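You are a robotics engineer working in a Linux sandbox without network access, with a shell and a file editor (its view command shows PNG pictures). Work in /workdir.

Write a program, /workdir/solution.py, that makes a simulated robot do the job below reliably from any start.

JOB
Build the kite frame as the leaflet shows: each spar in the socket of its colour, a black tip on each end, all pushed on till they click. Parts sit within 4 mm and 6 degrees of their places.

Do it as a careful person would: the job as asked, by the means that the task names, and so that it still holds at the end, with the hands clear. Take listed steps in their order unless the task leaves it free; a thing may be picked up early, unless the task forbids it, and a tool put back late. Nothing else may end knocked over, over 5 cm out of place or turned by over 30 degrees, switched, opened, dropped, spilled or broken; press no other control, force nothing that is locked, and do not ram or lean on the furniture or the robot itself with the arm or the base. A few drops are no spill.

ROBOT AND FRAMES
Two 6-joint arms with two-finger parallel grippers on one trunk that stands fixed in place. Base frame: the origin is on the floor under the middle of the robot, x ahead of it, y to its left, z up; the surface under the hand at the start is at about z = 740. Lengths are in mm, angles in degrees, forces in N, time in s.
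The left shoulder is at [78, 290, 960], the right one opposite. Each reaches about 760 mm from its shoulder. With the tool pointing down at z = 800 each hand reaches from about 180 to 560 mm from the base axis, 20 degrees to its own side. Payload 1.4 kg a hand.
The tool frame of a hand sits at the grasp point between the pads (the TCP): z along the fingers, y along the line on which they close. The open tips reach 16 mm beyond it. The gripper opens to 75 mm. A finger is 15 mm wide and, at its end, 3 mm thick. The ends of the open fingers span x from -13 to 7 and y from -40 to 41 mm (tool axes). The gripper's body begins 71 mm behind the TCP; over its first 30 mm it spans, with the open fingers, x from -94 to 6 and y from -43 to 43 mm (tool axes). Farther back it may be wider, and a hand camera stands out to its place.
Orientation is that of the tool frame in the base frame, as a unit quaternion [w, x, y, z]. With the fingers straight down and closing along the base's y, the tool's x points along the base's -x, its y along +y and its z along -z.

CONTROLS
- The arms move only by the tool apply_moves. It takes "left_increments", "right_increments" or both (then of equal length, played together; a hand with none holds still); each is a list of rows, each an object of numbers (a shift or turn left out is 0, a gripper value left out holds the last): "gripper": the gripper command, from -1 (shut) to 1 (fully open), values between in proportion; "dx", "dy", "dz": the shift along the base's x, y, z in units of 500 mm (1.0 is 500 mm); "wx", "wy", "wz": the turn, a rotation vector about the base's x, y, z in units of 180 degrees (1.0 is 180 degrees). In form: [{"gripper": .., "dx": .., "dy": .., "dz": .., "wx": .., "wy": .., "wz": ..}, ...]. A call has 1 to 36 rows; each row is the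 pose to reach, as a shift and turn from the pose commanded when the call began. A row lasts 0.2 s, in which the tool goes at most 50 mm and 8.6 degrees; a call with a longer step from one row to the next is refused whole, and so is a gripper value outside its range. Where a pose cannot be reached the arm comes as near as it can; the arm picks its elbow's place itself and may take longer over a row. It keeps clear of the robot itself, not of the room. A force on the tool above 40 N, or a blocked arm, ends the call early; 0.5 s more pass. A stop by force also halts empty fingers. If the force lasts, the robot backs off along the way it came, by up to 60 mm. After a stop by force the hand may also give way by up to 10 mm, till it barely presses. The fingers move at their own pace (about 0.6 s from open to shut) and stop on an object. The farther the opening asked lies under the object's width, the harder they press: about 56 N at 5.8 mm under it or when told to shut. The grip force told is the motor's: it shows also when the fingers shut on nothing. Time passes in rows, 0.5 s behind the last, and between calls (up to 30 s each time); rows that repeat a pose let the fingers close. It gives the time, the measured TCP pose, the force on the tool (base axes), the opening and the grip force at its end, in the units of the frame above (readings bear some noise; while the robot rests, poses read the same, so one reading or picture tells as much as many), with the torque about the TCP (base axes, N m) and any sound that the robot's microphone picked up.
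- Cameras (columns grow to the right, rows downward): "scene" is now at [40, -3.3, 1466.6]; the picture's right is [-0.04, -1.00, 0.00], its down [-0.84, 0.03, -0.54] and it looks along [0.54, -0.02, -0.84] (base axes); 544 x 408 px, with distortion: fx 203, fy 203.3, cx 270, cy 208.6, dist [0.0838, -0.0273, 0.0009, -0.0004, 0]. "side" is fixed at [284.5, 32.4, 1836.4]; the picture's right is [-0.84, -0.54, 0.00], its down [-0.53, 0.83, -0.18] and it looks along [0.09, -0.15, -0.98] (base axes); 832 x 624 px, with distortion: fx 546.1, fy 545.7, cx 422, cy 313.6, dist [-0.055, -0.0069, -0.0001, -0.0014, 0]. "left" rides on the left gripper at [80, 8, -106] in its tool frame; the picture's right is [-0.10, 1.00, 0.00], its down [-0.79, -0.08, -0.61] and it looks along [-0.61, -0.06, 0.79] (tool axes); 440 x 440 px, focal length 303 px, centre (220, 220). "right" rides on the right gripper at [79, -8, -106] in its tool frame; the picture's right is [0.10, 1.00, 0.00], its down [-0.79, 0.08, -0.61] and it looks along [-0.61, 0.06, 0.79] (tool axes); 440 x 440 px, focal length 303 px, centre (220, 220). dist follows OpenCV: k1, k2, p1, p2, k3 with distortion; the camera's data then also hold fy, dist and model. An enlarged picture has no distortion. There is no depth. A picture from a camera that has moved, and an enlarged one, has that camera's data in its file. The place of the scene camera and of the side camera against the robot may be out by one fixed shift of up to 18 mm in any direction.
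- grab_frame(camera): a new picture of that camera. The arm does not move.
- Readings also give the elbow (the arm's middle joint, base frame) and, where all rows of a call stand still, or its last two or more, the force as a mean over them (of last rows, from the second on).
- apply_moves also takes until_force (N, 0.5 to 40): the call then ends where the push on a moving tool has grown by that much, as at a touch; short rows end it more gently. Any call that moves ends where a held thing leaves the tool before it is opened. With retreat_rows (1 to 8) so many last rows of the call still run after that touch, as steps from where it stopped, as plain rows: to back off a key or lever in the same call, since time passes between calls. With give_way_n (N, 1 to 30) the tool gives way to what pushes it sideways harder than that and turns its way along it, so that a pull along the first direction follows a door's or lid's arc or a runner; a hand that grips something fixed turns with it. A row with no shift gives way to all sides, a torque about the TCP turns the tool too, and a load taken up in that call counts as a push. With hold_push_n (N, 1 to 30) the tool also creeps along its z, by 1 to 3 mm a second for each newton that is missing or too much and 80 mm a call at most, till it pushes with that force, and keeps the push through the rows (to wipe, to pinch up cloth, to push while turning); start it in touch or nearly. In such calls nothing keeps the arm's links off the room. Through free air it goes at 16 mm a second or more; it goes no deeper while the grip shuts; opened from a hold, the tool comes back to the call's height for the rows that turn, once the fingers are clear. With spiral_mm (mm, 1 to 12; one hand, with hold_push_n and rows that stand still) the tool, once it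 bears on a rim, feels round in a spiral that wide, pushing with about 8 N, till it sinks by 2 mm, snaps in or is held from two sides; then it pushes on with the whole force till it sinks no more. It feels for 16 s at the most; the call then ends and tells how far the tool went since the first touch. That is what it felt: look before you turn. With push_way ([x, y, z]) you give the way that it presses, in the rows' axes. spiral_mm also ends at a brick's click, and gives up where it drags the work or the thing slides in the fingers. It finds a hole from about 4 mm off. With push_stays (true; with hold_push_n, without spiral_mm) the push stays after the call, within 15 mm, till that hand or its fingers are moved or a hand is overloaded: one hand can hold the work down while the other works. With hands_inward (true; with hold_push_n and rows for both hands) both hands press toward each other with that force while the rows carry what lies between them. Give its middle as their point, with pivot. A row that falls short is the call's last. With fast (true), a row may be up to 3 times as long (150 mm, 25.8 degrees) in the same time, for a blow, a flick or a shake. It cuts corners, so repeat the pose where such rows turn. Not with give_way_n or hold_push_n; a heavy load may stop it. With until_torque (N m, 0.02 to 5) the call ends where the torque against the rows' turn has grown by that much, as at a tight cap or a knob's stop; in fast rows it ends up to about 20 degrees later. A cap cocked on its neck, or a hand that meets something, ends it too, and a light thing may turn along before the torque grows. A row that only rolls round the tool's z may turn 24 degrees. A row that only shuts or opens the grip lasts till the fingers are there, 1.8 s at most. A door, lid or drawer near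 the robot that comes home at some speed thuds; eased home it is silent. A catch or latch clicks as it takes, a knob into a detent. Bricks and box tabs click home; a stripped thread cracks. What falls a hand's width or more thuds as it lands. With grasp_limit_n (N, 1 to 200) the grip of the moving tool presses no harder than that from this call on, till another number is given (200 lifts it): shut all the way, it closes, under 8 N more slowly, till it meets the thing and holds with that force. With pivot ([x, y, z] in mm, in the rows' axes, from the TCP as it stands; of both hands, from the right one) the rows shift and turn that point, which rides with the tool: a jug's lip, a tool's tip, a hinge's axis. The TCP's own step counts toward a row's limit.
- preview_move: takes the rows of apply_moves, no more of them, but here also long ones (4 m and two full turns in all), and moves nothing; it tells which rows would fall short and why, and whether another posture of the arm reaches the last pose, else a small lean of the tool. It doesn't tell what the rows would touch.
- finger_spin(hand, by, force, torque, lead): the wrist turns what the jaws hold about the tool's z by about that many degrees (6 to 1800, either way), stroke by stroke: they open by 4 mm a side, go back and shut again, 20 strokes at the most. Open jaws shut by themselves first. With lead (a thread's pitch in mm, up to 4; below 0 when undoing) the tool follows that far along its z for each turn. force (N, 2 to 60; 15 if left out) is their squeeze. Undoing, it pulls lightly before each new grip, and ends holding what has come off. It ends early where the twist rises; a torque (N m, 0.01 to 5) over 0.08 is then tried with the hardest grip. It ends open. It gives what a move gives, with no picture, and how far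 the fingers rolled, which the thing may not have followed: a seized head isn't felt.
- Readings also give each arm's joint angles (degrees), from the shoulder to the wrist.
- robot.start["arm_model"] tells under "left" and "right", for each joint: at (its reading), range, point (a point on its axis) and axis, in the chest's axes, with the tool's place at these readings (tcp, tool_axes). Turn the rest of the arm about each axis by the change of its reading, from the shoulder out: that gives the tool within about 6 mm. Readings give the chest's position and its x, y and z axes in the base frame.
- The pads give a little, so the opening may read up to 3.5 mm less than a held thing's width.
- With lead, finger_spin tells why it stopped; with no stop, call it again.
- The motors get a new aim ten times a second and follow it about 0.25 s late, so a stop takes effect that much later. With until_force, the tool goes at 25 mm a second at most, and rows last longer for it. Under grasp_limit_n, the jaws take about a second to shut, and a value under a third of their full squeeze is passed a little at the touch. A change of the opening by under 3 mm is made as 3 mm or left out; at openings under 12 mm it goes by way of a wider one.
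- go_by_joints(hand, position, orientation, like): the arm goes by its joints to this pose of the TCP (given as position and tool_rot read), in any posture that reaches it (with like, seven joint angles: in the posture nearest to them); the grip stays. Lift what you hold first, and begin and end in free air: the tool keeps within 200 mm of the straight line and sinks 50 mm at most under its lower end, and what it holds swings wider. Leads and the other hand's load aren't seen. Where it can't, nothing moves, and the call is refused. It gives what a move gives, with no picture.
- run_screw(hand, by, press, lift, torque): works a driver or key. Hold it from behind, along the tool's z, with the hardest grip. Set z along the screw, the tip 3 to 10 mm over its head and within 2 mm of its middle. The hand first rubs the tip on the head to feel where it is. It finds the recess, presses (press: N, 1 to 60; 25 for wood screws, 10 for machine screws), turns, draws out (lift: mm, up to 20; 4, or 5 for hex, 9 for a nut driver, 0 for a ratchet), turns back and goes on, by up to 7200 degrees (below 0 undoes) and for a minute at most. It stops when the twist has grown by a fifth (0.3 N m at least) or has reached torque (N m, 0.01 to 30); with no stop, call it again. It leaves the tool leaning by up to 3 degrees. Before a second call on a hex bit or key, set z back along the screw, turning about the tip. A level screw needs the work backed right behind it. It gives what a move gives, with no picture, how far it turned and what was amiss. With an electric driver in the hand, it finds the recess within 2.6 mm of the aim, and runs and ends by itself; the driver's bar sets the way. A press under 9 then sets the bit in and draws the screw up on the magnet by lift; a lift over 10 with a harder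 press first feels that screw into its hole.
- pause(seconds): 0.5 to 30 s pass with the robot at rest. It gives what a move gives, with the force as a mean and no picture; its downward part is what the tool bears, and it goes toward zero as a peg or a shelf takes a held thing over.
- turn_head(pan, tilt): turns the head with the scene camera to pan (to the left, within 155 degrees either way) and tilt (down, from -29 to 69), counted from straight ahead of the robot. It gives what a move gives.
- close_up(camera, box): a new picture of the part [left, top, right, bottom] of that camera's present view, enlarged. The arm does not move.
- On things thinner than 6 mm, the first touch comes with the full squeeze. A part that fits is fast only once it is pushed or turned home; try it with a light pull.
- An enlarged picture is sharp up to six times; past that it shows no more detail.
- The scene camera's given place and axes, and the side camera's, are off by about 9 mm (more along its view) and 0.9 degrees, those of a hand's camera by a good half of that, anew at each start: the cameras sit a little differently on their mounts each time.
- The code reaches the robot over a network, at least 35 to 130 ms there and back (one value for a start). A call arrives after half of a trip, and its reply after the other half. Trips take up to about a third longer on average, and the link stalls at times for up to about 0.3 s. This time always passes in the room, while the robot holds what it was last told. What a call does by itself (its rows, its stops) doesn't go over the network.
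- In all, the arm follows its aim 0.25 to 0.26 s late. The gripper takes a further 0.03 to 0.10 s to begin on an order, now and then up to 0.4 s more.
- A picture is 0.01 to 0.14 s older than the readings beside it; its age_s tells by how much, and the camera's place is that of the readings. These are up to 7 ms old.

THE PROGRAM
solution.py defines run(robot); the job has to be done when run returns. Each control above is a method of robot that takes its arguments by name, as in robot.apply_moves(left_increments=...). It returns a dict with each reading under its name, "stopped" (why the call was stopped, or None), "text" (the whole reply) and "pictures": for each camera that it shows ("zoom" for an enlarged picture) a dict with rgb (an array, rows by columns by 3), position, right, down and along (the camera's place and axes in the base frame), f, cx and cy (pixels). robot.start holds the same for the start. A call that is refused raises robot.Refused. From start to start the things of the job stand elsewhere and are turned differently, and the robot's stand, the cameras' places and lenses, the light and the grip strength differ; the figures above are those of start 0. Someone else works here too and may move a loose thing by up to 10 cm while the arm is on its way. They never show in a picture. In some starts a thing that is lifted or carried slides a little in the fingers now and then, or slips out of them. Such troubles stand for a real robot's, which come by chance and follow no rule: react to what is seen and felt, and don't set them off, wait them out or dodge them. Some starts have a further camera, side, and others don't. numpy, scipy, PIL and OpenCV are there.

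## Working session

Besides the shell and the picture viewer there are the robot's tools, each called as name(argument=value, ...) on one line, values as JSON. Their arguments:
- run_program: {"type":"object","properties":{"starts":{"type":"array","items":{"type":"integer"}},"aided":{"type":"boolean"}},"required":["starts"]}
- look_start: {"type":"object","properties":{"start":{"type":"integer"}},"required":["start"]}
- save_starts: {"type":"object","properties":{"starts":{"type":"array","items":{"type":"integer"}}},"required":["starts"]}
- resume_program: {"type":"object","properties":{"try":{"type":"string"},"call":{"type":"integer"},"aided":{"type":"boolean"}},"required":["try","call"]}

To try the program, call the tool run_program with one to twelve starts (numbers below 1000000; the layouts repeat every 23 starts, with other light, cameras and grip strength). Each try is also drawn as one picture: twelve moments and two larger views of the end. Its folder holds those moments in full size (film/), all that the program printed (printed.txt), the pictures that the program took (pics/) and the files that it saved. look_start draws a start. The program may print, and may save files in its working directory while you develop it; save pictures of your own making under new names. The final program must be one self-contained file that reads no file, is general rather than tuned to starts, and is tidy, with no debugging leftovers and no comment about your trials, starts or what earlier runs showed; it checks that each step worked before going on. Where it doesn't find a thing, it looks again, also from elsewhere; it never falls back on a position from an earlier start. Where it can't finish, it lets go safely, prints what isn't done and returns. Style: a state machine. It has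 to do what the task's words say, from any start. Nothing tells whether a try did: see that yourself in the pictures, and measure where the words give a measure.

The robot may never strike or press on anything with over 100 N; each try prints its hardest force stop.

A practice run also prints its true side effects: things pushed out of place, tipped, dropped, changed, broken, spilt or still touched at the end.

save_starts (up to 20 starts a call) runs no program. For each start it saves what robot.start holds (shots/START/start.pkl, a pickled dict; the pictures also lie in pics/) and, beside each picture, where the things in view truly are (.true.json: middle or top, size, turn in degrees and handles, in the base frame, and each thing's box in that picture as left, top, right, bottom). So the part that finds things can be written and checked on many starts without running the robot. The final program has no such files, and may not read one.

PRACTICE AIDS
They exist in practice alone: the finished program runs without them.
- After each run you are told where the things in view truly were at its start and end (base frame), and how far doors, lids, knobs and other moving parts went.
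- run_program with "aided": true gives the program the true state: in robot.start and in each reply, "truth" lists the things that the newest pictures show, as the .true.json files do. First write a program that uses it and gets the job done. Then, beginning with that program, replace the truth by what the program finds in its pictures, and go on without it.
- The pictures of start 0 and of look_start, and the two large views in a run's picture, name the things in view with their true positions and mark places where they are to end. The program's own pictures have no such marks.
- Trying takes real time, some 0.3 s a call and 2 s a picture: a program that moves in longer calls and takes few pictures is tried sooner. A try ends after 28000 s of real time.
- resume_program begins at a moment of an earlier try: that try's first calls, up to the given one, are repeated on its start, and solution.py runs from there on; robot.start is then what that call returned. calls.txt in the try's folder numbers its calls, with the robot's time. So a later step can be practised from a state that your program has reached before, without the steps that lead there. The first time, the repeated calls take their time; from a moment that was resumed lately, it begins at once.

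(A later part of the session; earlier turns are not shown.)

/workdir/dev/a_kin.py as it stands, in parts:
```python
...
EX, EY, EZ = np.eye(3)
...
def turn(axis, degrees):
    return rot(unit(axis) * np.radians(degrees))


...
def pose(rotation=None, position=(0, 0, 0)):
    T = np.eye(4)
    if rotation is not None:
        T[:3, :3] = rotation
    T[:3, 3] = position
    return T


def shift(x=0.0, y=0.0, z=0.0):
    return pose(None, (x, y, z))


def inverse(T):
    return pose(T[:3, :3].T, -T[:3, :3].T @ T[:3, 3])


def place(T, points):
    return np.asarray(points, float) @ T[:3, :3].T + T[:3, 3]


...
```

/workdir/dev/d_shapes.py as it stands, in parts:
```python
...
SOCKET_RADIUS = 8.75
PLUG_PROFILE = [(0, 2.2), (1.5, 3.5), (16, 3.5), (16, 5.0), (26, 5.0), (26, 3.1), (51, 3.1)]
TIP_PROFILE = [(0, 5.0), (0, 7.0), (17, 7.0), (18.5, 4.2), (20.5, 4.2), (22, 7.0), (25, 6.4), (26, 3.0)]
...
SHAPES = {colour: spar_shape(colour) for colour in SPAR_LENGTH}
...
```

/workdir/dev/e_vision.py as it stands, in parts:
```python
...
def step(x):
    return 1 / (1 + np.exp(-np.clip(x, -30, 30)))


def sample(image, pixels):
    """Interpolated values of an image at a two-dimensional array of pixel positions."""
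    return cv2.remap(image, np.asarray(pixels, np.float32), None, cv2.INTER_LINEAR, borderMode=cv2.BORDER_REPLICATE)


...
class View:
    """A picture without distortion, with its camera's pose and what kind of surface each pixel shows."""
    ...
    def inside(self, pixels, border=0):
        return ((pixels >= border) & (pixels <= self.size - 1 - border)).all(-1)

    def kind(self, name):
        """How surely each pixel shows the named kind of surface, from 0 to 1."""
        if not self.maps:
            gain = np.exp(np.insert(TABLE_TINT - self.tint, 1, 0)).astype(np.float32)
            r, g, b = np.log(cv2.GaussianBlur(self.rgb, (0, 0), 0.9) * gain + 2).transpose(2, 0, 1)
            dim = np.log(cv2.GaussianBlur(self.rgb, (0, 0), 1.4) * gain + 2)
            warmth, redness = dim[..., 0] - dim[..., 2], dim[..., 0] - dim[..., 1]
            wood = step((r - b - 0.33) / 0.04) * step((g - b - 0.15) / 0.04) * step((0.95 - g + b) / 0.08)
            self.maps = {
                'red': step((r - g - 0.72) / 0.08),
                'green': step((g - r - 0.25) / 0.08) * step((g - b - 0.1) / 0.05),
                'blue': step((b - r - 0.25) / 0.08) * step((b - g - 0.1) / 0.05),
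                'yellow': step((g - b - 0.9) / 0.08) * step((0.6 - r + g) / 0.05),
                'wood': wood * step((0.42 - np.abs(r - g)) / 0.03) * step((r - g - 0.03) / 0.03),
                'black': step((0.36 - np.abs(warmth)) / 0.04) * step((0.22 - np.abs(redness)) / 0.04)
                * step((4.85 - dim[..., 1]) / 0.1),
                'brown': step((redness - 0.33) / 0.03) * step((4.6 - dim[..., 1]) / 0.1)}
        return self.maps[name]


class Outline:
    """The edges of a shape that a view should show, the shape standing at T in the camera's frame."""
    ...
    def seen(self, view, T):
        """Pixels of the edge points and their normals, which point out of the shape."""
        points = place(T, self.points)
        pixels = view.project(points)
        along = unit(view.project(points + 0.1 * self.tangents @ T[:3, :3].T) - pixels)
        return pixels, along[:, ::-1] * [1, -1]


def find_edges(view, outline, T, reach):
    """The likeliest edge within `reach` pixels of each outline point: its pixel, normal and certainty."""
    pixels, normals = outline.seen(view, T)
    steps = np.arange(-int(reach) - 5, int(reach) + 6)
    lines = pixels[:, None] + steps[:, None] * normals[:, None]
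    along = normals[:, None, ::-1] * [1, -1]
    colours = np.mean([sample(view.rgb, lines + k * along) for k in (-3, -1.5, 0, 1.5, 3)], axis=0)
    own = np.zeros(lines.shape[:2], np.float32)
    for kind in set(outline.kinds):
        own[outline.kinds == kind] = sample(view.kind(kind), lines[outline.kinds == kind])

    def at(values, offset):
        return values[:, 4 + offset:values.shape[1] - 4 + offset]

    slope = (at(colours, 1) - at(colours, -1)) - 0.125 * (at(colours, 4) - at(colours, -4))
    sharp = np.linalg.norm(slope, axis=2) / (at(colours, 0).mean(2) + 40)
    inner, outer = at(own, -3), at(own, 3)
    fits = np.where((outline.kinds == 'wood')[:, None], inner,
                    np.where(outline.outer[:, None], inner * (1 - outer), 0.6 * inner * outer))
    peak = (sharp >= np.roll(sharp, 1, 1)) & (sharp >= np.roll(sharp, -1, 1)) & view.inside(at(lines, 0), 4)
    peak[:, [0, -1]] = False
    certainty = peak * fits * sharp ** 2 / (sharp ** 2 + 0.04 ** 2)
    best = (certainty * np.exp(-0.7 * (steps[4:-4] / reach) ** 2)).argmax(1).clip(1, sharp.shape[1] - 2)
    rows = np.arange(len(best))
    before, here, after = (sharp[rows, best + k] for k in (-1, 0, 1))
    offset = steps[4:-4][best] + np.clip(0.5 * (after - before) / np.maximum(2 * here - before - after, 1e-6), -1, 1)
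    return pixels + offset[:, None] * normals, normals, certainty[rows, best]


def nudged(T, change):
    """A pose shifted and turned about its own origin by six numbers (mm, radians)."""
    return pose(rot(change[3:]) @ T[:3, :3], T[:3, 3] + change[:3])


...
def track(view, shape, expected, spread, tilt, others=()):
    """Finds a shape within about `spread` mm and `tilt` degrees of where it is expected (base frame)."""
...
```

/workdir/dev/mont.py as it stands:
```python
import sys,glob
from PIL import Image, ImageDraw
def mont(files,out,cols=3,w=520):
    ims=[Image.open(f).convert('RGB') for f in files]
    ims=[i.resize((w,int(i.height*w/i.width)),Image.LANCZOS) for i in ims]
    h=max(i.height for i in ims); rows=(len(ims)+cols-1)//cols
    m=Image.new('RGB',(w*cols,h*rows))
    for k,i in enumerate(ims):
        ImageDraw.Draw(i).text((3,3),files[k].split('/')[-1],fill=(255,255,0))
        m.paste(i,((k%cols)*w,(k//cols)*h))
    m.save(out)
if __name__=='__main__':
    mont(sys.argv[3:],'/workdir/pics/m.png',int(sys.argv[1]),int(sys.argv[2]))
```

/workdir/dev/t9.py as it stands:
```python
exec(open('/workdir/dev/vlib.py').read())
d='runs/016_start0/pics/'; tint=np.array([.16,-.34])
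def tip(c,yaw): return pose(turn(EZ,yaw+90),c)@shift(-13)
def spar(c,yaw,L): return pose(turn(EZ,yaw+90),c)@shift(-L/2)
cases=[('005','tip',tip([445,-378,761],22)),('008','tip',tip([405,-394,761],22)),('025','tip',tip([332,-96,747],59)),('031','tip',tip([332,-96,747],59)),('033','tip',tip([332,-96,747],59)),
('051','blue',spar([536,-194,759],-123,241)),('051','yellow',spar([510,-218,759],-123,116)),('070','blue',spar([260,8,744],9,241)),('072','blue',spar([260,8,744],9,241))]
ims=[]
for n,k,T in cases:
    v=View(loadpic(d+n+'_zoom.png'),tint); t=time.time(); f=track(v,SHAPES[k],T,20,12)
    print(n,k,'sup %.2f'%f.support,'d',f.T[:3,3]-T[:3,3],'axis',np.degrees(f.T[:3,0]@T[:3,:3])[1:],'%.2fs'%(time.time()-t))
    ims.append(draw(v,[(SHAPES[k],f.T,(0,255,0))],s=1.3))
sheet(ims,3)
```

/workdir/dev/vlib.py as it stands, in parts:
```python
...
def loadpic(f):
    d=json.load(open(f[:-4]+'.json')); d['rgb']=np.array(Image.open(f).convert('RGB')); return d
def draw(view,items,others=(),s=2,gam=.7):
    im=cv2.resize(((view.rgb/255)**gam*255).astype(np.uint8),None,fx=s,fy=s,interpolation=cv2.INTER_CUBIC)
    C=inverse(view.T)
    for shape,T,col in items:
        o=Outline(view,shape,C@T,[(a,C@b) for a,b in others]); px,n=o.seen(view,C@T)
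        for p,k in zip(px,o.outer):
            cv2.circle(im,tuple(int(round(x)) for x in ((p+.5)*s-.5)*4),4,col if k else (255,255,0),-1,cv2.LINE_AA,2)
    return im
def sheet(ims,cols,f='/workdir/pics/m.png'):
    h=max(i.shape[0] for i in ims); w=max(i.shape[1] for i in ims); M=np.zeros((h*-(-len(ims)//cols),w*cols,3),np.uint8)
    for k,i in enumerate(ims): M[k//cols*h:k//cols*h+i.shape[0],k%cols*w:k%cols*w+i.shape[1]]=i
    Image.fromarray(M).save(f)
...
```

View /workdir/pics/m.png

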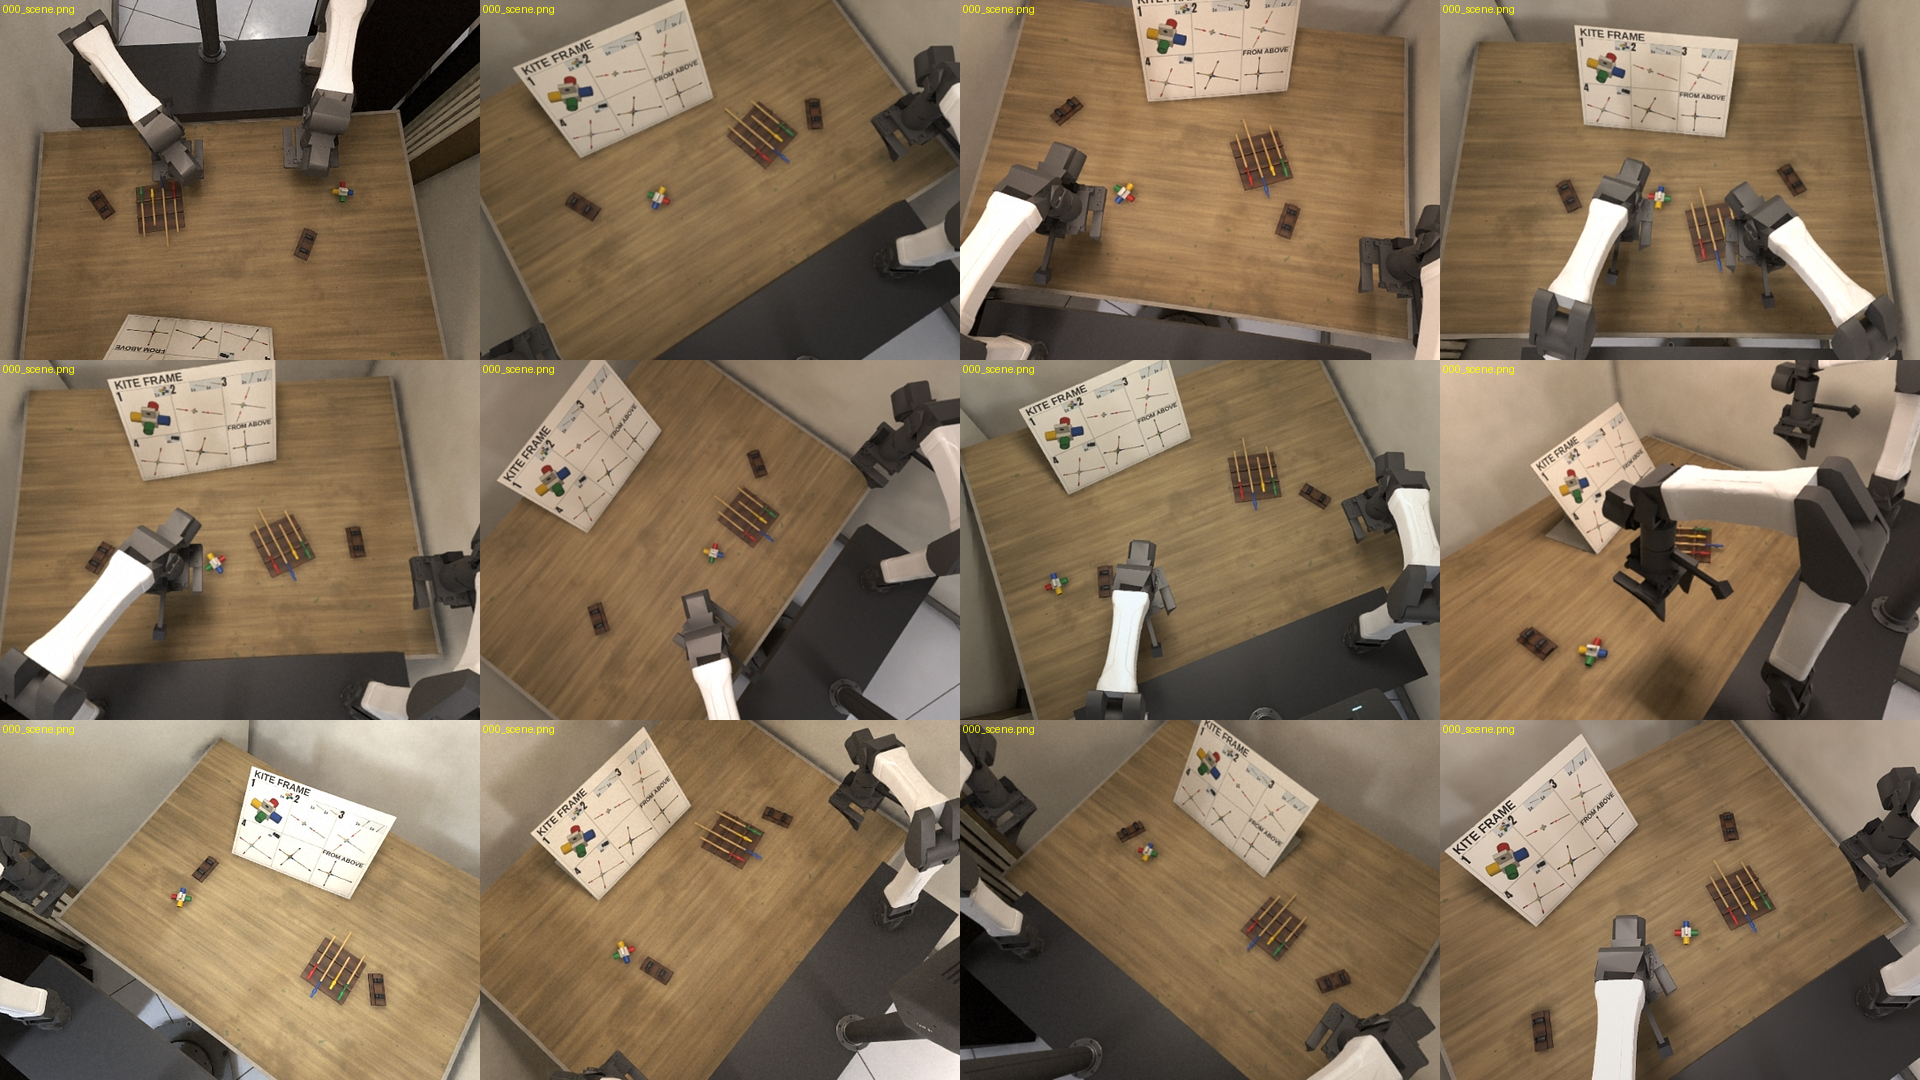

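```bash
cd /workdir; python3 dev/mont.py 4 440 shots/1/pics/000_left.png shots/2/pics/000_right.png shots/3/pics/000_left.png shots/8/pics/000_right.png runs/016_start0/pics/0{05,08,10,33}_zoom.png; ls runs/016_start0/pics | grep png | tr '\n' ' '; ls runs/016_start0 runs/01[0-3]_start0/pics | tr '\n' ' '
```

```text
000_left.png 000_right.png 000_scene.png 000_side.png 002_right.png 005_zoom.png 006_zoom.png 008_zoom.png 009_zoom.png 012_zoom.png 014_zoom.png 018_zoom.png 020_zoom.png 022_zoom.png 025_zoom.png 028_zoom.png 031_zoom.png 033_zoom.png 036_zoom.png 038_zoom.png 040_zoom.png 044_right.png 049_right.png 051_zoom.png 055_zoom.png 057_zoom.png 061_zoom.png 063_zoom.png 067_right.png 070_zoom.png 072_zoom.png 075_zoom.png 078_zoom.png 079_zoom.png 083_right.png runs/010_start0/pics: 000_left.json 000_left.png 000_right.json 000_right.png 000_scene.json 000_scene.png 000_side.json 000_side.png 002_left.json 002_left.png 003_zoom.json 003_zoom.png 006_zoom.json 006_zoom.png 008_zoom.json 008_zoom.png 010_zoom.json 010_zoom.png 012_zoom.json 012_zoom.png 016_right.json 016_right.png 017_zoom.json 017_zoom.png 019_zoom.json 019_zoom.png 022_zoom.json 022_zoom.png 024_zoom.json 024_zoom.png 026_zoom.json 026_zoom.png 033_left.json 033_left.png 034_right.json 034_right.png 035_zoom.json 035_zoom.png 036_zoom.json 036_zoom.png  runs/011_start0/pics: 037_zoom.json 037_zoom.png  runs/012_start0/pics: 038_zoom.json 038_zoom.png 043_zoom.json 043_zoom.png 044_zoom.json 044_zoom.png 050_zoom.json 050_zoom.png 051_zoom.json 051_zoom.png 062_zoom.json 062_zoom.png 063_zoom.json 063_zoom.png 066_zoom.json 066_zoom.png 067_zoom.json 067_zoom.png  runs/013_start0/pics: 038_zoom.json 038_zoom.png 049_zoom.json 049_zoom.png 050_zoom.json 050_zoom.png 069_zoom.json 069_zoom.png 070_zoom.json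 070_zoom.png  runs/016_start0: calls.txt film film.png log.pkl pics printed.txt solution.py Traceback (most recent call last):
  File "/workdir/dev/mont.py", line 13, in <module>
    mont(sys.argv[3:],'/workdir/pics/m.png',int(sys.argv[1]),int(sys.argv[2]))
    ~~~~^^^^^^^^^^^^^^^^^^^^^^^^^^^^^^^^^^^^^^^^^^^^^^^^^^^^^^^^^^^^^^^^^^^^^^
  File "/workdir/dev/mont.py", line 4, in mont
    ims=[Image.open(f).convert('RGB') for f in files]
         ~~~~~~~~~~^^^
    fp = builtins.open(filename, "rb")
FileNotFoundError: [Errno 2] No such file or directory: 'runs/016_start0/pics/010_zoom.png'
```

View /workdir/pics/m.png

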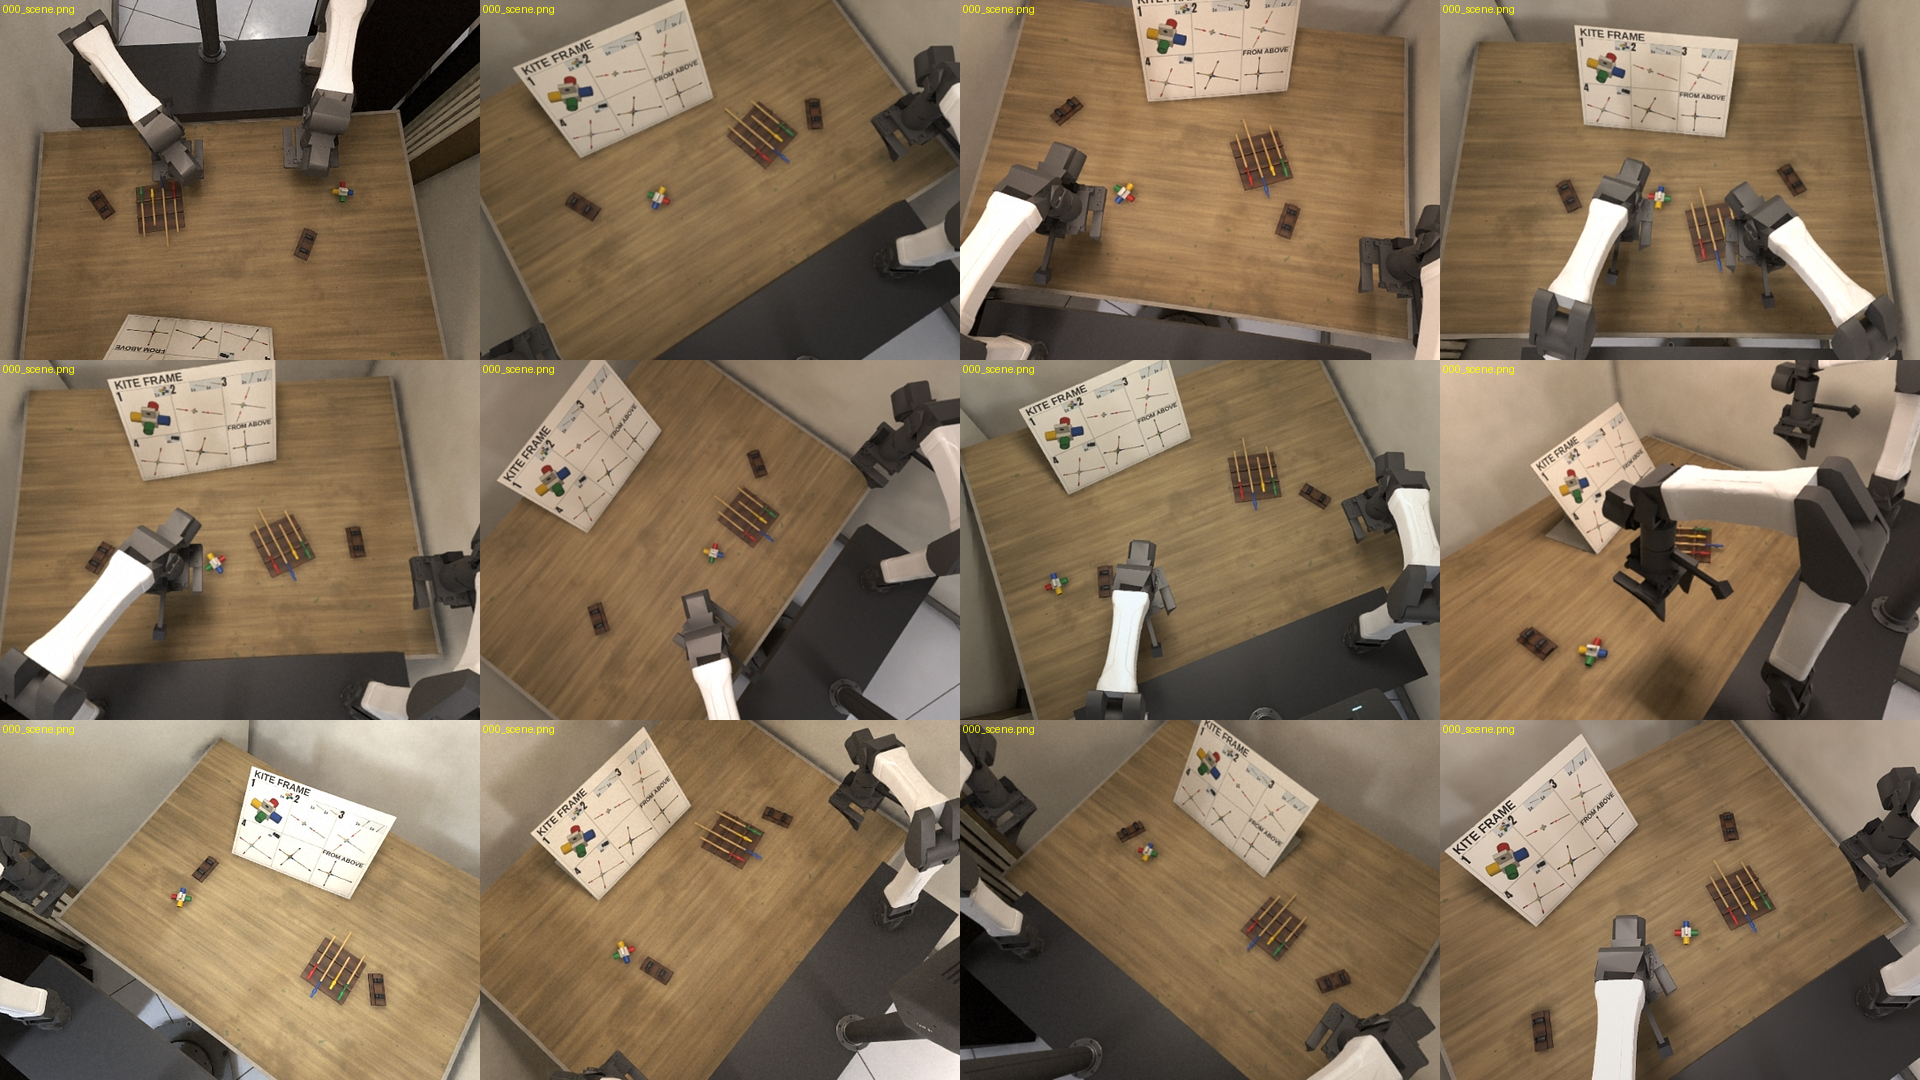

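```bash
cd /workdir; python3 dev/mont.py 3 440 shots/1/pics/000_left.png shots/2/pics/000_right.png shots/8/pics/000_right.png runs/016_start0/pics/0{08,33,38}_zoom.png
```

```text
(no output)
```

View /workdir/pics/m.png

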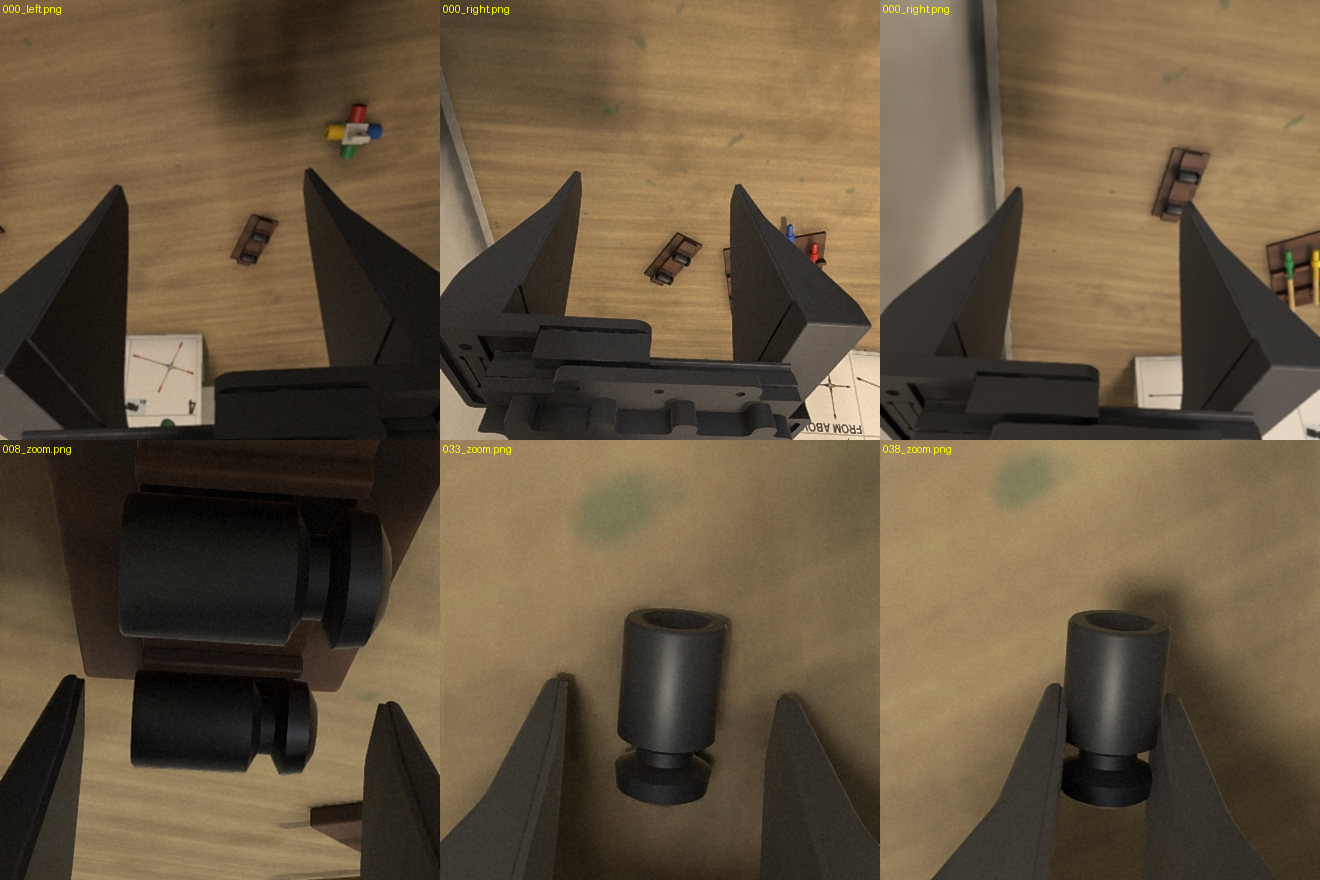

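```bash
cd /workdir; python3 - <<'E'
import re
s=open('dev/e_vision.py').read()
old=s[s.index("    pixels, normals = outline.seen(view, T)\n    steps = np.arange"):s.index("def nudged")]
new='''    pixels, normals = outline.seen(view, T)
    steps = np.arange(-int(reach) - 7, int(reach) + 8)
    lines = pixels[:, None] + steps[:, None] * normals[:, None]
    along = normals[:, None, ::-1] * [1, -1]
    colours = np.mean([sample(view.rgb, lines + k * along) for k in (-3, -1.5, 0, 1.5, 3)], axis=0)
    own = np.zeros(lines.shape[:2], np.float32)
    for kind in set(outline.kinds):
        own[outline.kinds == kind] = sample(view.kind(kind), lines[outline.kinds == kind])

    def at(values, offset):
        return values[:, 6 + offset:values.shape[1] - 6 + offset]

    slope = (at(colours, 1) - at(colours, -1)) - 0.125 * (at(colours, 4) - at(colours, -4))
    sharp = np.linalg.norm(slope, axis=2) / (at(colours, 0).mean(2) + 40)
    inner, outer = np.maximum(at(own, -3), at(own, -6)), at(own, 3)
    fits = np.where((outline.kinds == 'wood')[:, None], at(own, -3),
                    np.where(outline.outer[:, None], inner * (1 - outer), 0.6 * inner * outer))
    peak = (sharp >= np.roll(sharp, 1, 1)) & (sharp >= np.roll(sharp, -1, 1)) & view.inside(at(lines, 0), 4)
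    peak[:, [0, -1]] = False
    certainty = peak * fits * sharp ** 2 / (sharp ** 2 + 0.04 ** 2)
    steps = steps[6:-6]
    best = (certainty * np.exp(-0.7 * (steps / reach) ** 2)).argmax(1).clip(1, len(steps) - 2)
    rows = np.arange(len(best))
    before, here, after = (sharp[rows, best + k] for k in (-1, 0, 1))
    offset = steps[best] + np.clip(0.5 * (after - before) / np.maximum(2 * here - before - after, 1e-6), -1, 1)
    return pixels + offset[:, None] * normals, normals, certainty[rows, best]


'''
s=s.replace(old,new)
s=s.replace("""step((0.36 - np.abs(warmth)) / 0.04) * step((0.22 - np.abs(redness)) / 0.04)""","""step((0.42 - np.abs(warmth)) / 0.04) * step((0.22 - np.abs(redness)) / 0.04)""")
open('dev/e_vision.py','w').write(s)
E
cat > dev/t10.py <<'E'
exec(open('/workdir/dev/vlib.py').read())
d='runs/016_start0/pics/'; tint=np.array([.16,-.34])
ims=[]
for n in ('008','022','033','038'):
    v=View(loadpic(d+n+'_zoom.png'),tint)
    ims.append(((v.rgb/255)**.6*255).astype(np.uint8))
for n in ('008','022','033','038'):
    v=View(loadpic(d+n+'_zoom.png'),tint)
    ims.append((np.dstack([v.kind('brown'),v.kind('black'),v.kind('wood')])*255).astype(np.uint8))
sheet(ims,4)
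E
python3 dev/t10.py; python3 dev/t9.py >/tmp/o; cat /tmp/o; cp pics/m.png pics/m2.png; python3 dev/t10.py
```

```text
005 tip sup 0.52 d [ 0.99  1.91 -2.03] axis [0.81 2.41] 0.14s
008 tip sup 0.51 d [-2.   -0.14  1.78] axis [ 1.59 -0.36] 0.20s
025 tip sup 0.51 d [ 0.83 -0.11 -0.55] axis [ 0.66 -0.68] 0.16s
031 tip sup 0.79 d [ 1.19  0.82 -0.34] axis [0.72 1.75] 0.17s
033 tip sup 0.53 d [-3.16  2.03 -6.47] axis [-2.35  8.73] 0.15s
051 blue sup 0.94 d [-3.99  2.59  6.5 ] axis [0.57 3.7 ] 0.18s
051 yellow sup 0.93 d [-7.27  7.68 11.11] axis [ 0.58 -0.29] 0.12s
070 blue sup 0.96 d [ 2.83 -3.64  5.74] axis [0.52 3.09] 0.13s
072 blue sup 0.89 d [ 1.71 -0.82 12.64] axis [0.98 3.49] 0.13s
```

View /workdir/pics/m.png

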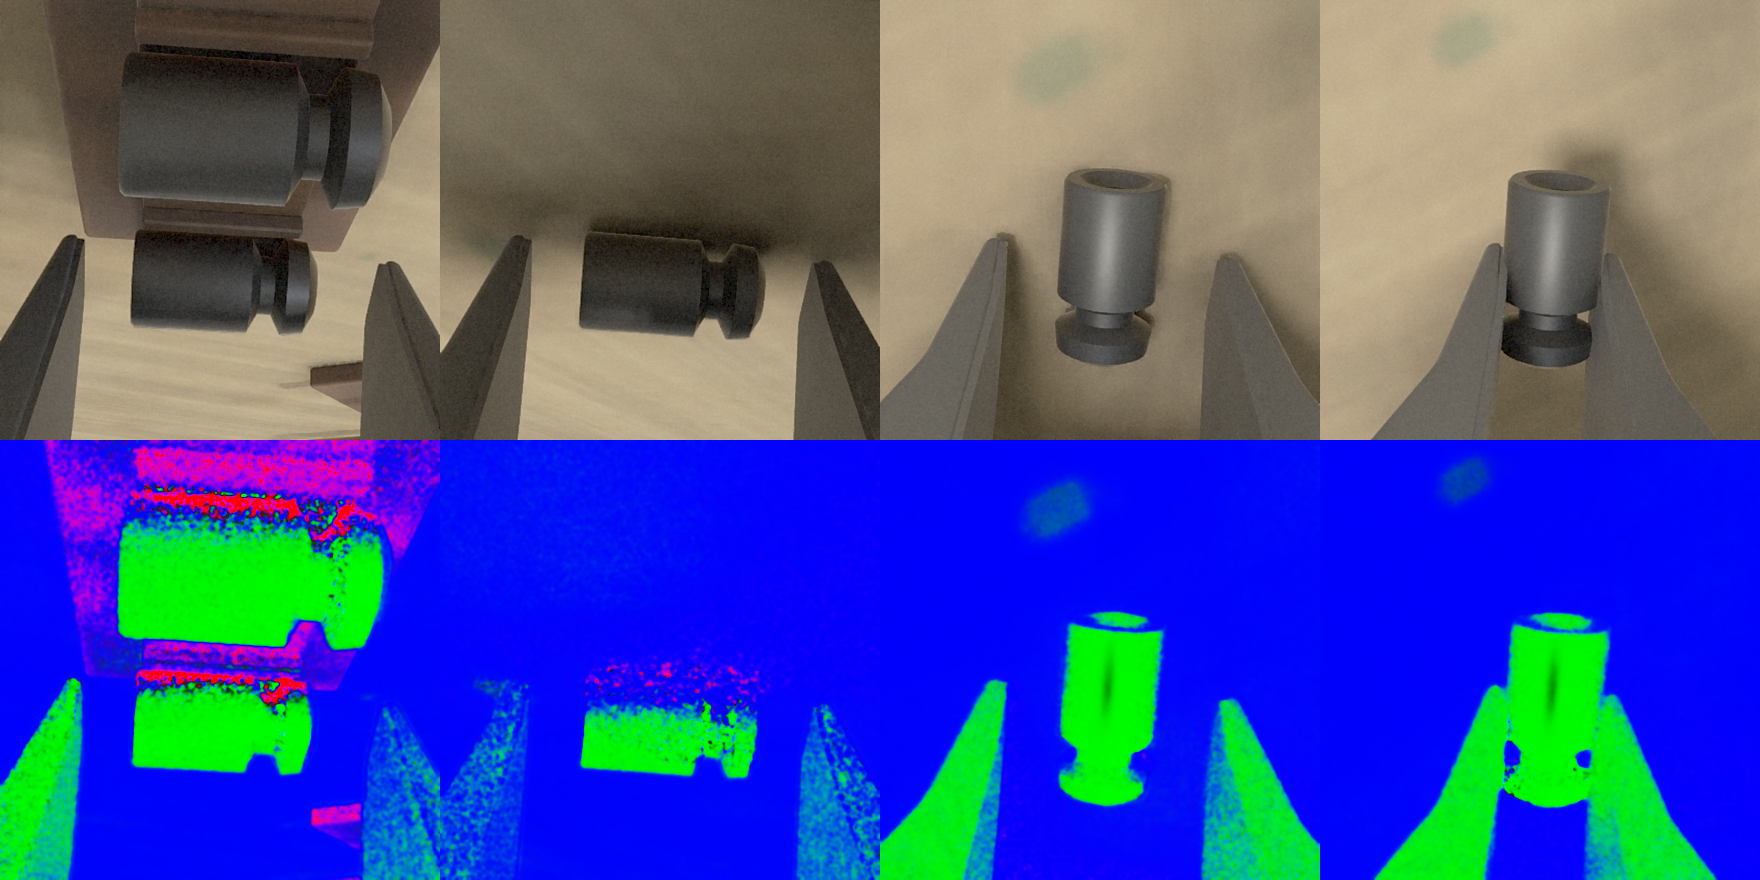

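```bash
cd /workdir; python3 - <<'E'
s=open('dev/e_vision.py').read()
old=s[s.index("    fits = np.where((outline.kinds == 'wood')"):s.index("    peak = (sharp")]
new='''    light = np.log(colours.mean(2) + 10)
    darker = step((at(light, 3) - at(light, -3) - 0.15) / 0.04) * step((4.6 - at(light, -3)) / 0.1)
    fits = np.where(outline.outer[:, None], inner * (1 - outer), 0.6 * inner * outer)
    fits = np.where((outline.kinds == 'wood')[:, None], at(own, -3), fits)
    fits = np.where(((outline.kinds == 'black') & outline.outer)[:, None], np.maximum(fits, 0.9 * darker), fits)
'''
s=s.replace(old,new)
open('dev/e_vision.py','w').write(s)
s=open('dev/d_shapes.py').read()
s=s.replace("(26, 3.1), (51, 3.1)]","(26, 3.1), (53.5, 3.1)]")
open('dev/d_shapes.py','w').write(s)
E
cat >> dev/vlib.py <<'E'
def resid(v,shape,T,others=(),acc=None):
    """per-edge residual in mm (outward positive), keyed by (kind,s,r,rim/side)"""
    C=inverse(v.T); Tc=C@T; o=Outline(v,shape,Tc,[(a,C@b) for a,b in others])
    tg,n,c=find_edges(v,o,Tc,5); px,_=o.seen(v,Tc); m=((tg-px)*n).sum(1)*place(Tc,o.points)[:,2]/v.f
    acc={} if acc is None else acc
    for p,t,k,mi,ci,ou in zip(o.points,o.tangents,o.kinds,m,c,o.outer):
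        if ci<.3: continue
        if shape is SHAPES['cross']:
            R=turn(EZ,-SOCKET_YAW[k]); p=R@p; t=R@t
        r=np.hypot(p[1],p[2])
        key=(str(k),'rim',round(p[0],1),round(r,1),bool(ou)) if abs(t[0])<1e-3 else (str(k),'side',int(p[0]//8*8),round(r*2)/2,bool(ou))
        acc.setdefault(key,[]).append(mi)
    return acc
def presid(acc):
    for k in sorted(acc):
        if len(acc[k])>3: print('   ',[x if not isinstance(x,np.floating) else float(x) for x in k],len(acc[k]),'%.2f +- %.2f'%(np.median(acc[k]),np.std(acc[k])))
E
cat > dev/t9.py <<'E'
exec(open('/workdir/dev/vlib.py').read())
d='runs/016_start0/pics/'; tint=np.array([.16,-.34])
def tip(c,yaw): return pose(turn(EZ,yaw+90),c)@shift(-13)
def spar(c,yaw,L): return pose(turn(EZ,yaw+90),c)@shift(-L/2)
cases=[('005','tip',tip([445,-378,761],22)),('008','tip',tip([405,-394,761],22)),('025','tip',tip([332,-96,747],59)),('031','tip',tip([332,-96,747],59)),('033','tip',tip([332,-96,747],59)),
('051','blue',spar([536,-194,759],-123,241)),('051','yellow',spar([510,-218,759],-123,116)),('070','blue',spar([260,8,744],9,241)),('072','blue',spar([260,8,744],9,241))]
ims=[];acc={}
for n,k,T in cases:
    v=View(loadpic(d+n+'_zoom.png'),tint); t=time.time(); f=track(v,SHAPES[k],T,20,12)
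    print(n,k,'sup %.2f'%f.support,'d',f.T[:3,3]-T[:3,3],'axis',np.degrees(f.T[:3,0]@T[:3,:3])[1:],'%.2fs'%(time.time()-t))
    resid(v,SHAPES[k],f.T,acc=acc)
    ims.append(draw(v,[(SHAPES[k],f.T,(0,255,0))],s=1.3))
sheet(ims,3); presid(acc)
E
python3 dev/t9.py
```

```text
005 tip sup 0.84 d [-5.7  -1.13  1.82] axis [-0.86 -1.33] 0.18s
008 tip sup 0.64 d [-1.95 -0.12  1.76] axis [ 1.62 -0.39] 0.20s
025 tip sup 0.64 d [ 0.96  0.46 -0.92] axis [1.79 0.33] 0.15s
031 tip sup 0.86 d [1.49 0.8  0.73] axis [0.95 2.57] 0.18s
033 tip sup 0.78 d [1.87 0.87 5.77] axis [1.09 0.35] 0.21s
051 blue sup 0.94 d [-5.32  3.27  8.72] axis [0.78 0.21] 0.21s
051 yellow sup 0.94 d [-7.4   7.83 11.33] axis [ 0.58 -0.3 ] 0.14s
070 blue sup 0.96 d [ 3.47 -6.4  10.05] axis [ 0.68 -1.3 ] 0.20s
072 blue sup 0.95 d [ 1.72 -0.79 12.64] axis [1.09 2.02] 0.22s
    ['black', 'rim', 0.0, 5.0, False] 12 0.31 +- 0.55
    ['black', 'rim', 0.0, 5.0, True] 13 -0.01 +- 0.33
    ['black', 'rim', 0.0, 7.0, False] 8 0.15 +- 0.22
    ['black', 'rim', 0.0, 7.0, True] 96 -0.00 +- 0.21
    ['black', 'rim', 17.0, 7.0, False] 33 -0.00 +- 0.29
    ['black', 'rim', 17.0, 7.0, True] 44 -0.10 +- 0.25
    ['black', 'rim', 18.5, 4.2, False] 35 -0.20 +- 0.27
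    ['black', 'rim', 18.5, 4.2, True] 4 0.04 +- 0.33
    ['black', 'rim', 20.5, 4.2, False] 35 -0.05 +- 0.22
    ['black', 'rim', 20.5, 4.2, True] 5 -0.11 +- 0.55
    ['black', 'rim', 22.0, 7.0, False] 41 0.00 +- 0.11
    ['black', 'rim', 22.0, 7.0, True] 37 0.05 +- 0.26
    ['black', 'rim', 25.0, 6.4, True] 74 0.09 +- 0.28
    ['black', 'rim', 26.0, 3.0, True] 20 -0.03 +- 0.24
    ['black', 'side', 0, 7.0, True] 59 0.02 +- 0.28
    ['black', 'side', 8, 7.0, True] 57 0.02 +- 0.35
    ['black', 'side', 16, 4.0, True] 10 -0.06 +- 0.30
    ['black', 'side', 16, 5.0, True] 4 -0.19 +- 0.23
    ['black', 'side', 16, 5.5, True] 8 -0.10 +- 0.28
    ['black', 'side', 16, 6.5, True] 10 0.03 +- 0.16
    ['black', 'side', 16, 7.0, True] 18 0.04 +- 0.37
    ['black', 'side', 24, 6.5, True] 10 0.13 +- 0.49
    ['blue', 'rim', 0.0, 2.2, False] 12 -0.17 +- 0.23
    ['blue', 'rim', 0.0, 2.2, True] 23 0.02 +- 0.15
    ['blue', 'rim', 1.5, 3.5, False] 13 0.25 +- 0.55
    ['blue', 'rim', 1.5, 3.5, True] 18 -0.04 +- 0.15
    ['blue', 'rim', 16.0, 3.5, False] 32 -0.03 +- 0.38
    ['blue', 'rim', 16.0, 5.0, False] 29 -0.42 +- 0.29
    ['blue', 'rim', 16.0, 5.0, True] 34 0.07 +- 0.31
    ['blue', 'rim', 26.0, 5.0, False] 13 0.01 +- 0.19
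    ['blue', 'rim', 26.0, 5.0, True] 28 0.03 +- 0.10
    ['blue', 'rim', 53.5, 3.1, True] 27 -0.01 +- 0.17
    ['blue', 'side', 0, 3.0, True] 6 -0.04 +- 0.16
    ['blue', 'side', 0, 3.5, True] 34 -0.15 +- 0.08
    ['blue', 'side', 8, 3.5, False] 8 -0.02 +- 0.04
    ['blue', 'side', 8, 3.5, True] 36 -0.07 +- 0.20
    ['blue', 'side', 16, 5.0, True] 42 0.06 +- 0.14
    ['blue', 'side', 24, 3.0, True] 14 -0.11 +- 0.09
    ['blue', 'side', 24, 5.0, True] 12 0.09 +- 0.09
    ['blue', 'side', 32, 3.0, True] 46 0.01 +- 0.11
    ['blue', 'side', 40, 3.0, True] 42 0.05 +- 0.13
    ['blue', 'side', 48, 3.0, True] 32 0.04 +- 0.09
    ['wood', 'side', 48, 3.0, True] 4 0.38 +- 0.35
    ['wood', 'side', 56, 3.0, True] 56 0.02 +- 0.29
    ['wood', 'side', 64, 3.0, True] 56 0.03 +- 0.07
    ['wood', 'side', 72, 3.0, True] 54 0.02 +- 0.07
    ['wood', 'side', 80, 3.0, True] 60 -0.03 +- 0.07
    ['wood', 'side', 88, 3.0, True] 39 -0.01 +- 0.26
    ['yellow', 'rim', 0.0, 2.2, False] 5 -0.06 +- 0.29
    ['yellow', 'rim', 0.0, 2.2, True] 4 -0.02 +- 0.03
    ['yellow', 'rim', 1.5, 3.5, False] 5 -0.50 +- 0.84
    ['yellow', 'rim', 1.5, 3.5, True] 10 -0.14 +- 0.16
    ['yellow', 'rim', 16.0, 3.5, False] 8 -0.27 +- 0.44
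    ['yellow', 'rim', 16.0, 5.0, False] 8 -0.51 +- 0.04
    ['yellow', 'rim', 16.0, 5.0, True] 8 0.12 +- 0.10
    ['yellow', 'rim', 26.0, 5.0, True] 8 0.03 +- 0.05
    ['yellow', 'rim', 53.5, 3.1, True] 7 -0.04 +- 0.43
    ['yellow', 'side', 0, 3.5, True] 10 -0.06 +- 0.02
    ['yellow', 'side', 8, 3.5, False] 6 0.01 +- 0.07
    ['yellow', 'side', 8, 3.5, True] 6 -0.02 +- 0.40
    ['yellow', 'side', 16, 5.0, True] 12 0.11 +- 0.04
    ['yellow', 'side', 24, 5.0, True] 4 0.12 +- 0.03
    ['yellow', 'side', 32, 3.0, True] 12 -0.02 +- 0.02
    ['yellow', 'side', 40, 3.0, True] 12 0.00 +- 0.02
    ['yellow', 'side', 48, 3.0, True] 8 0.01 +- 0.01
```

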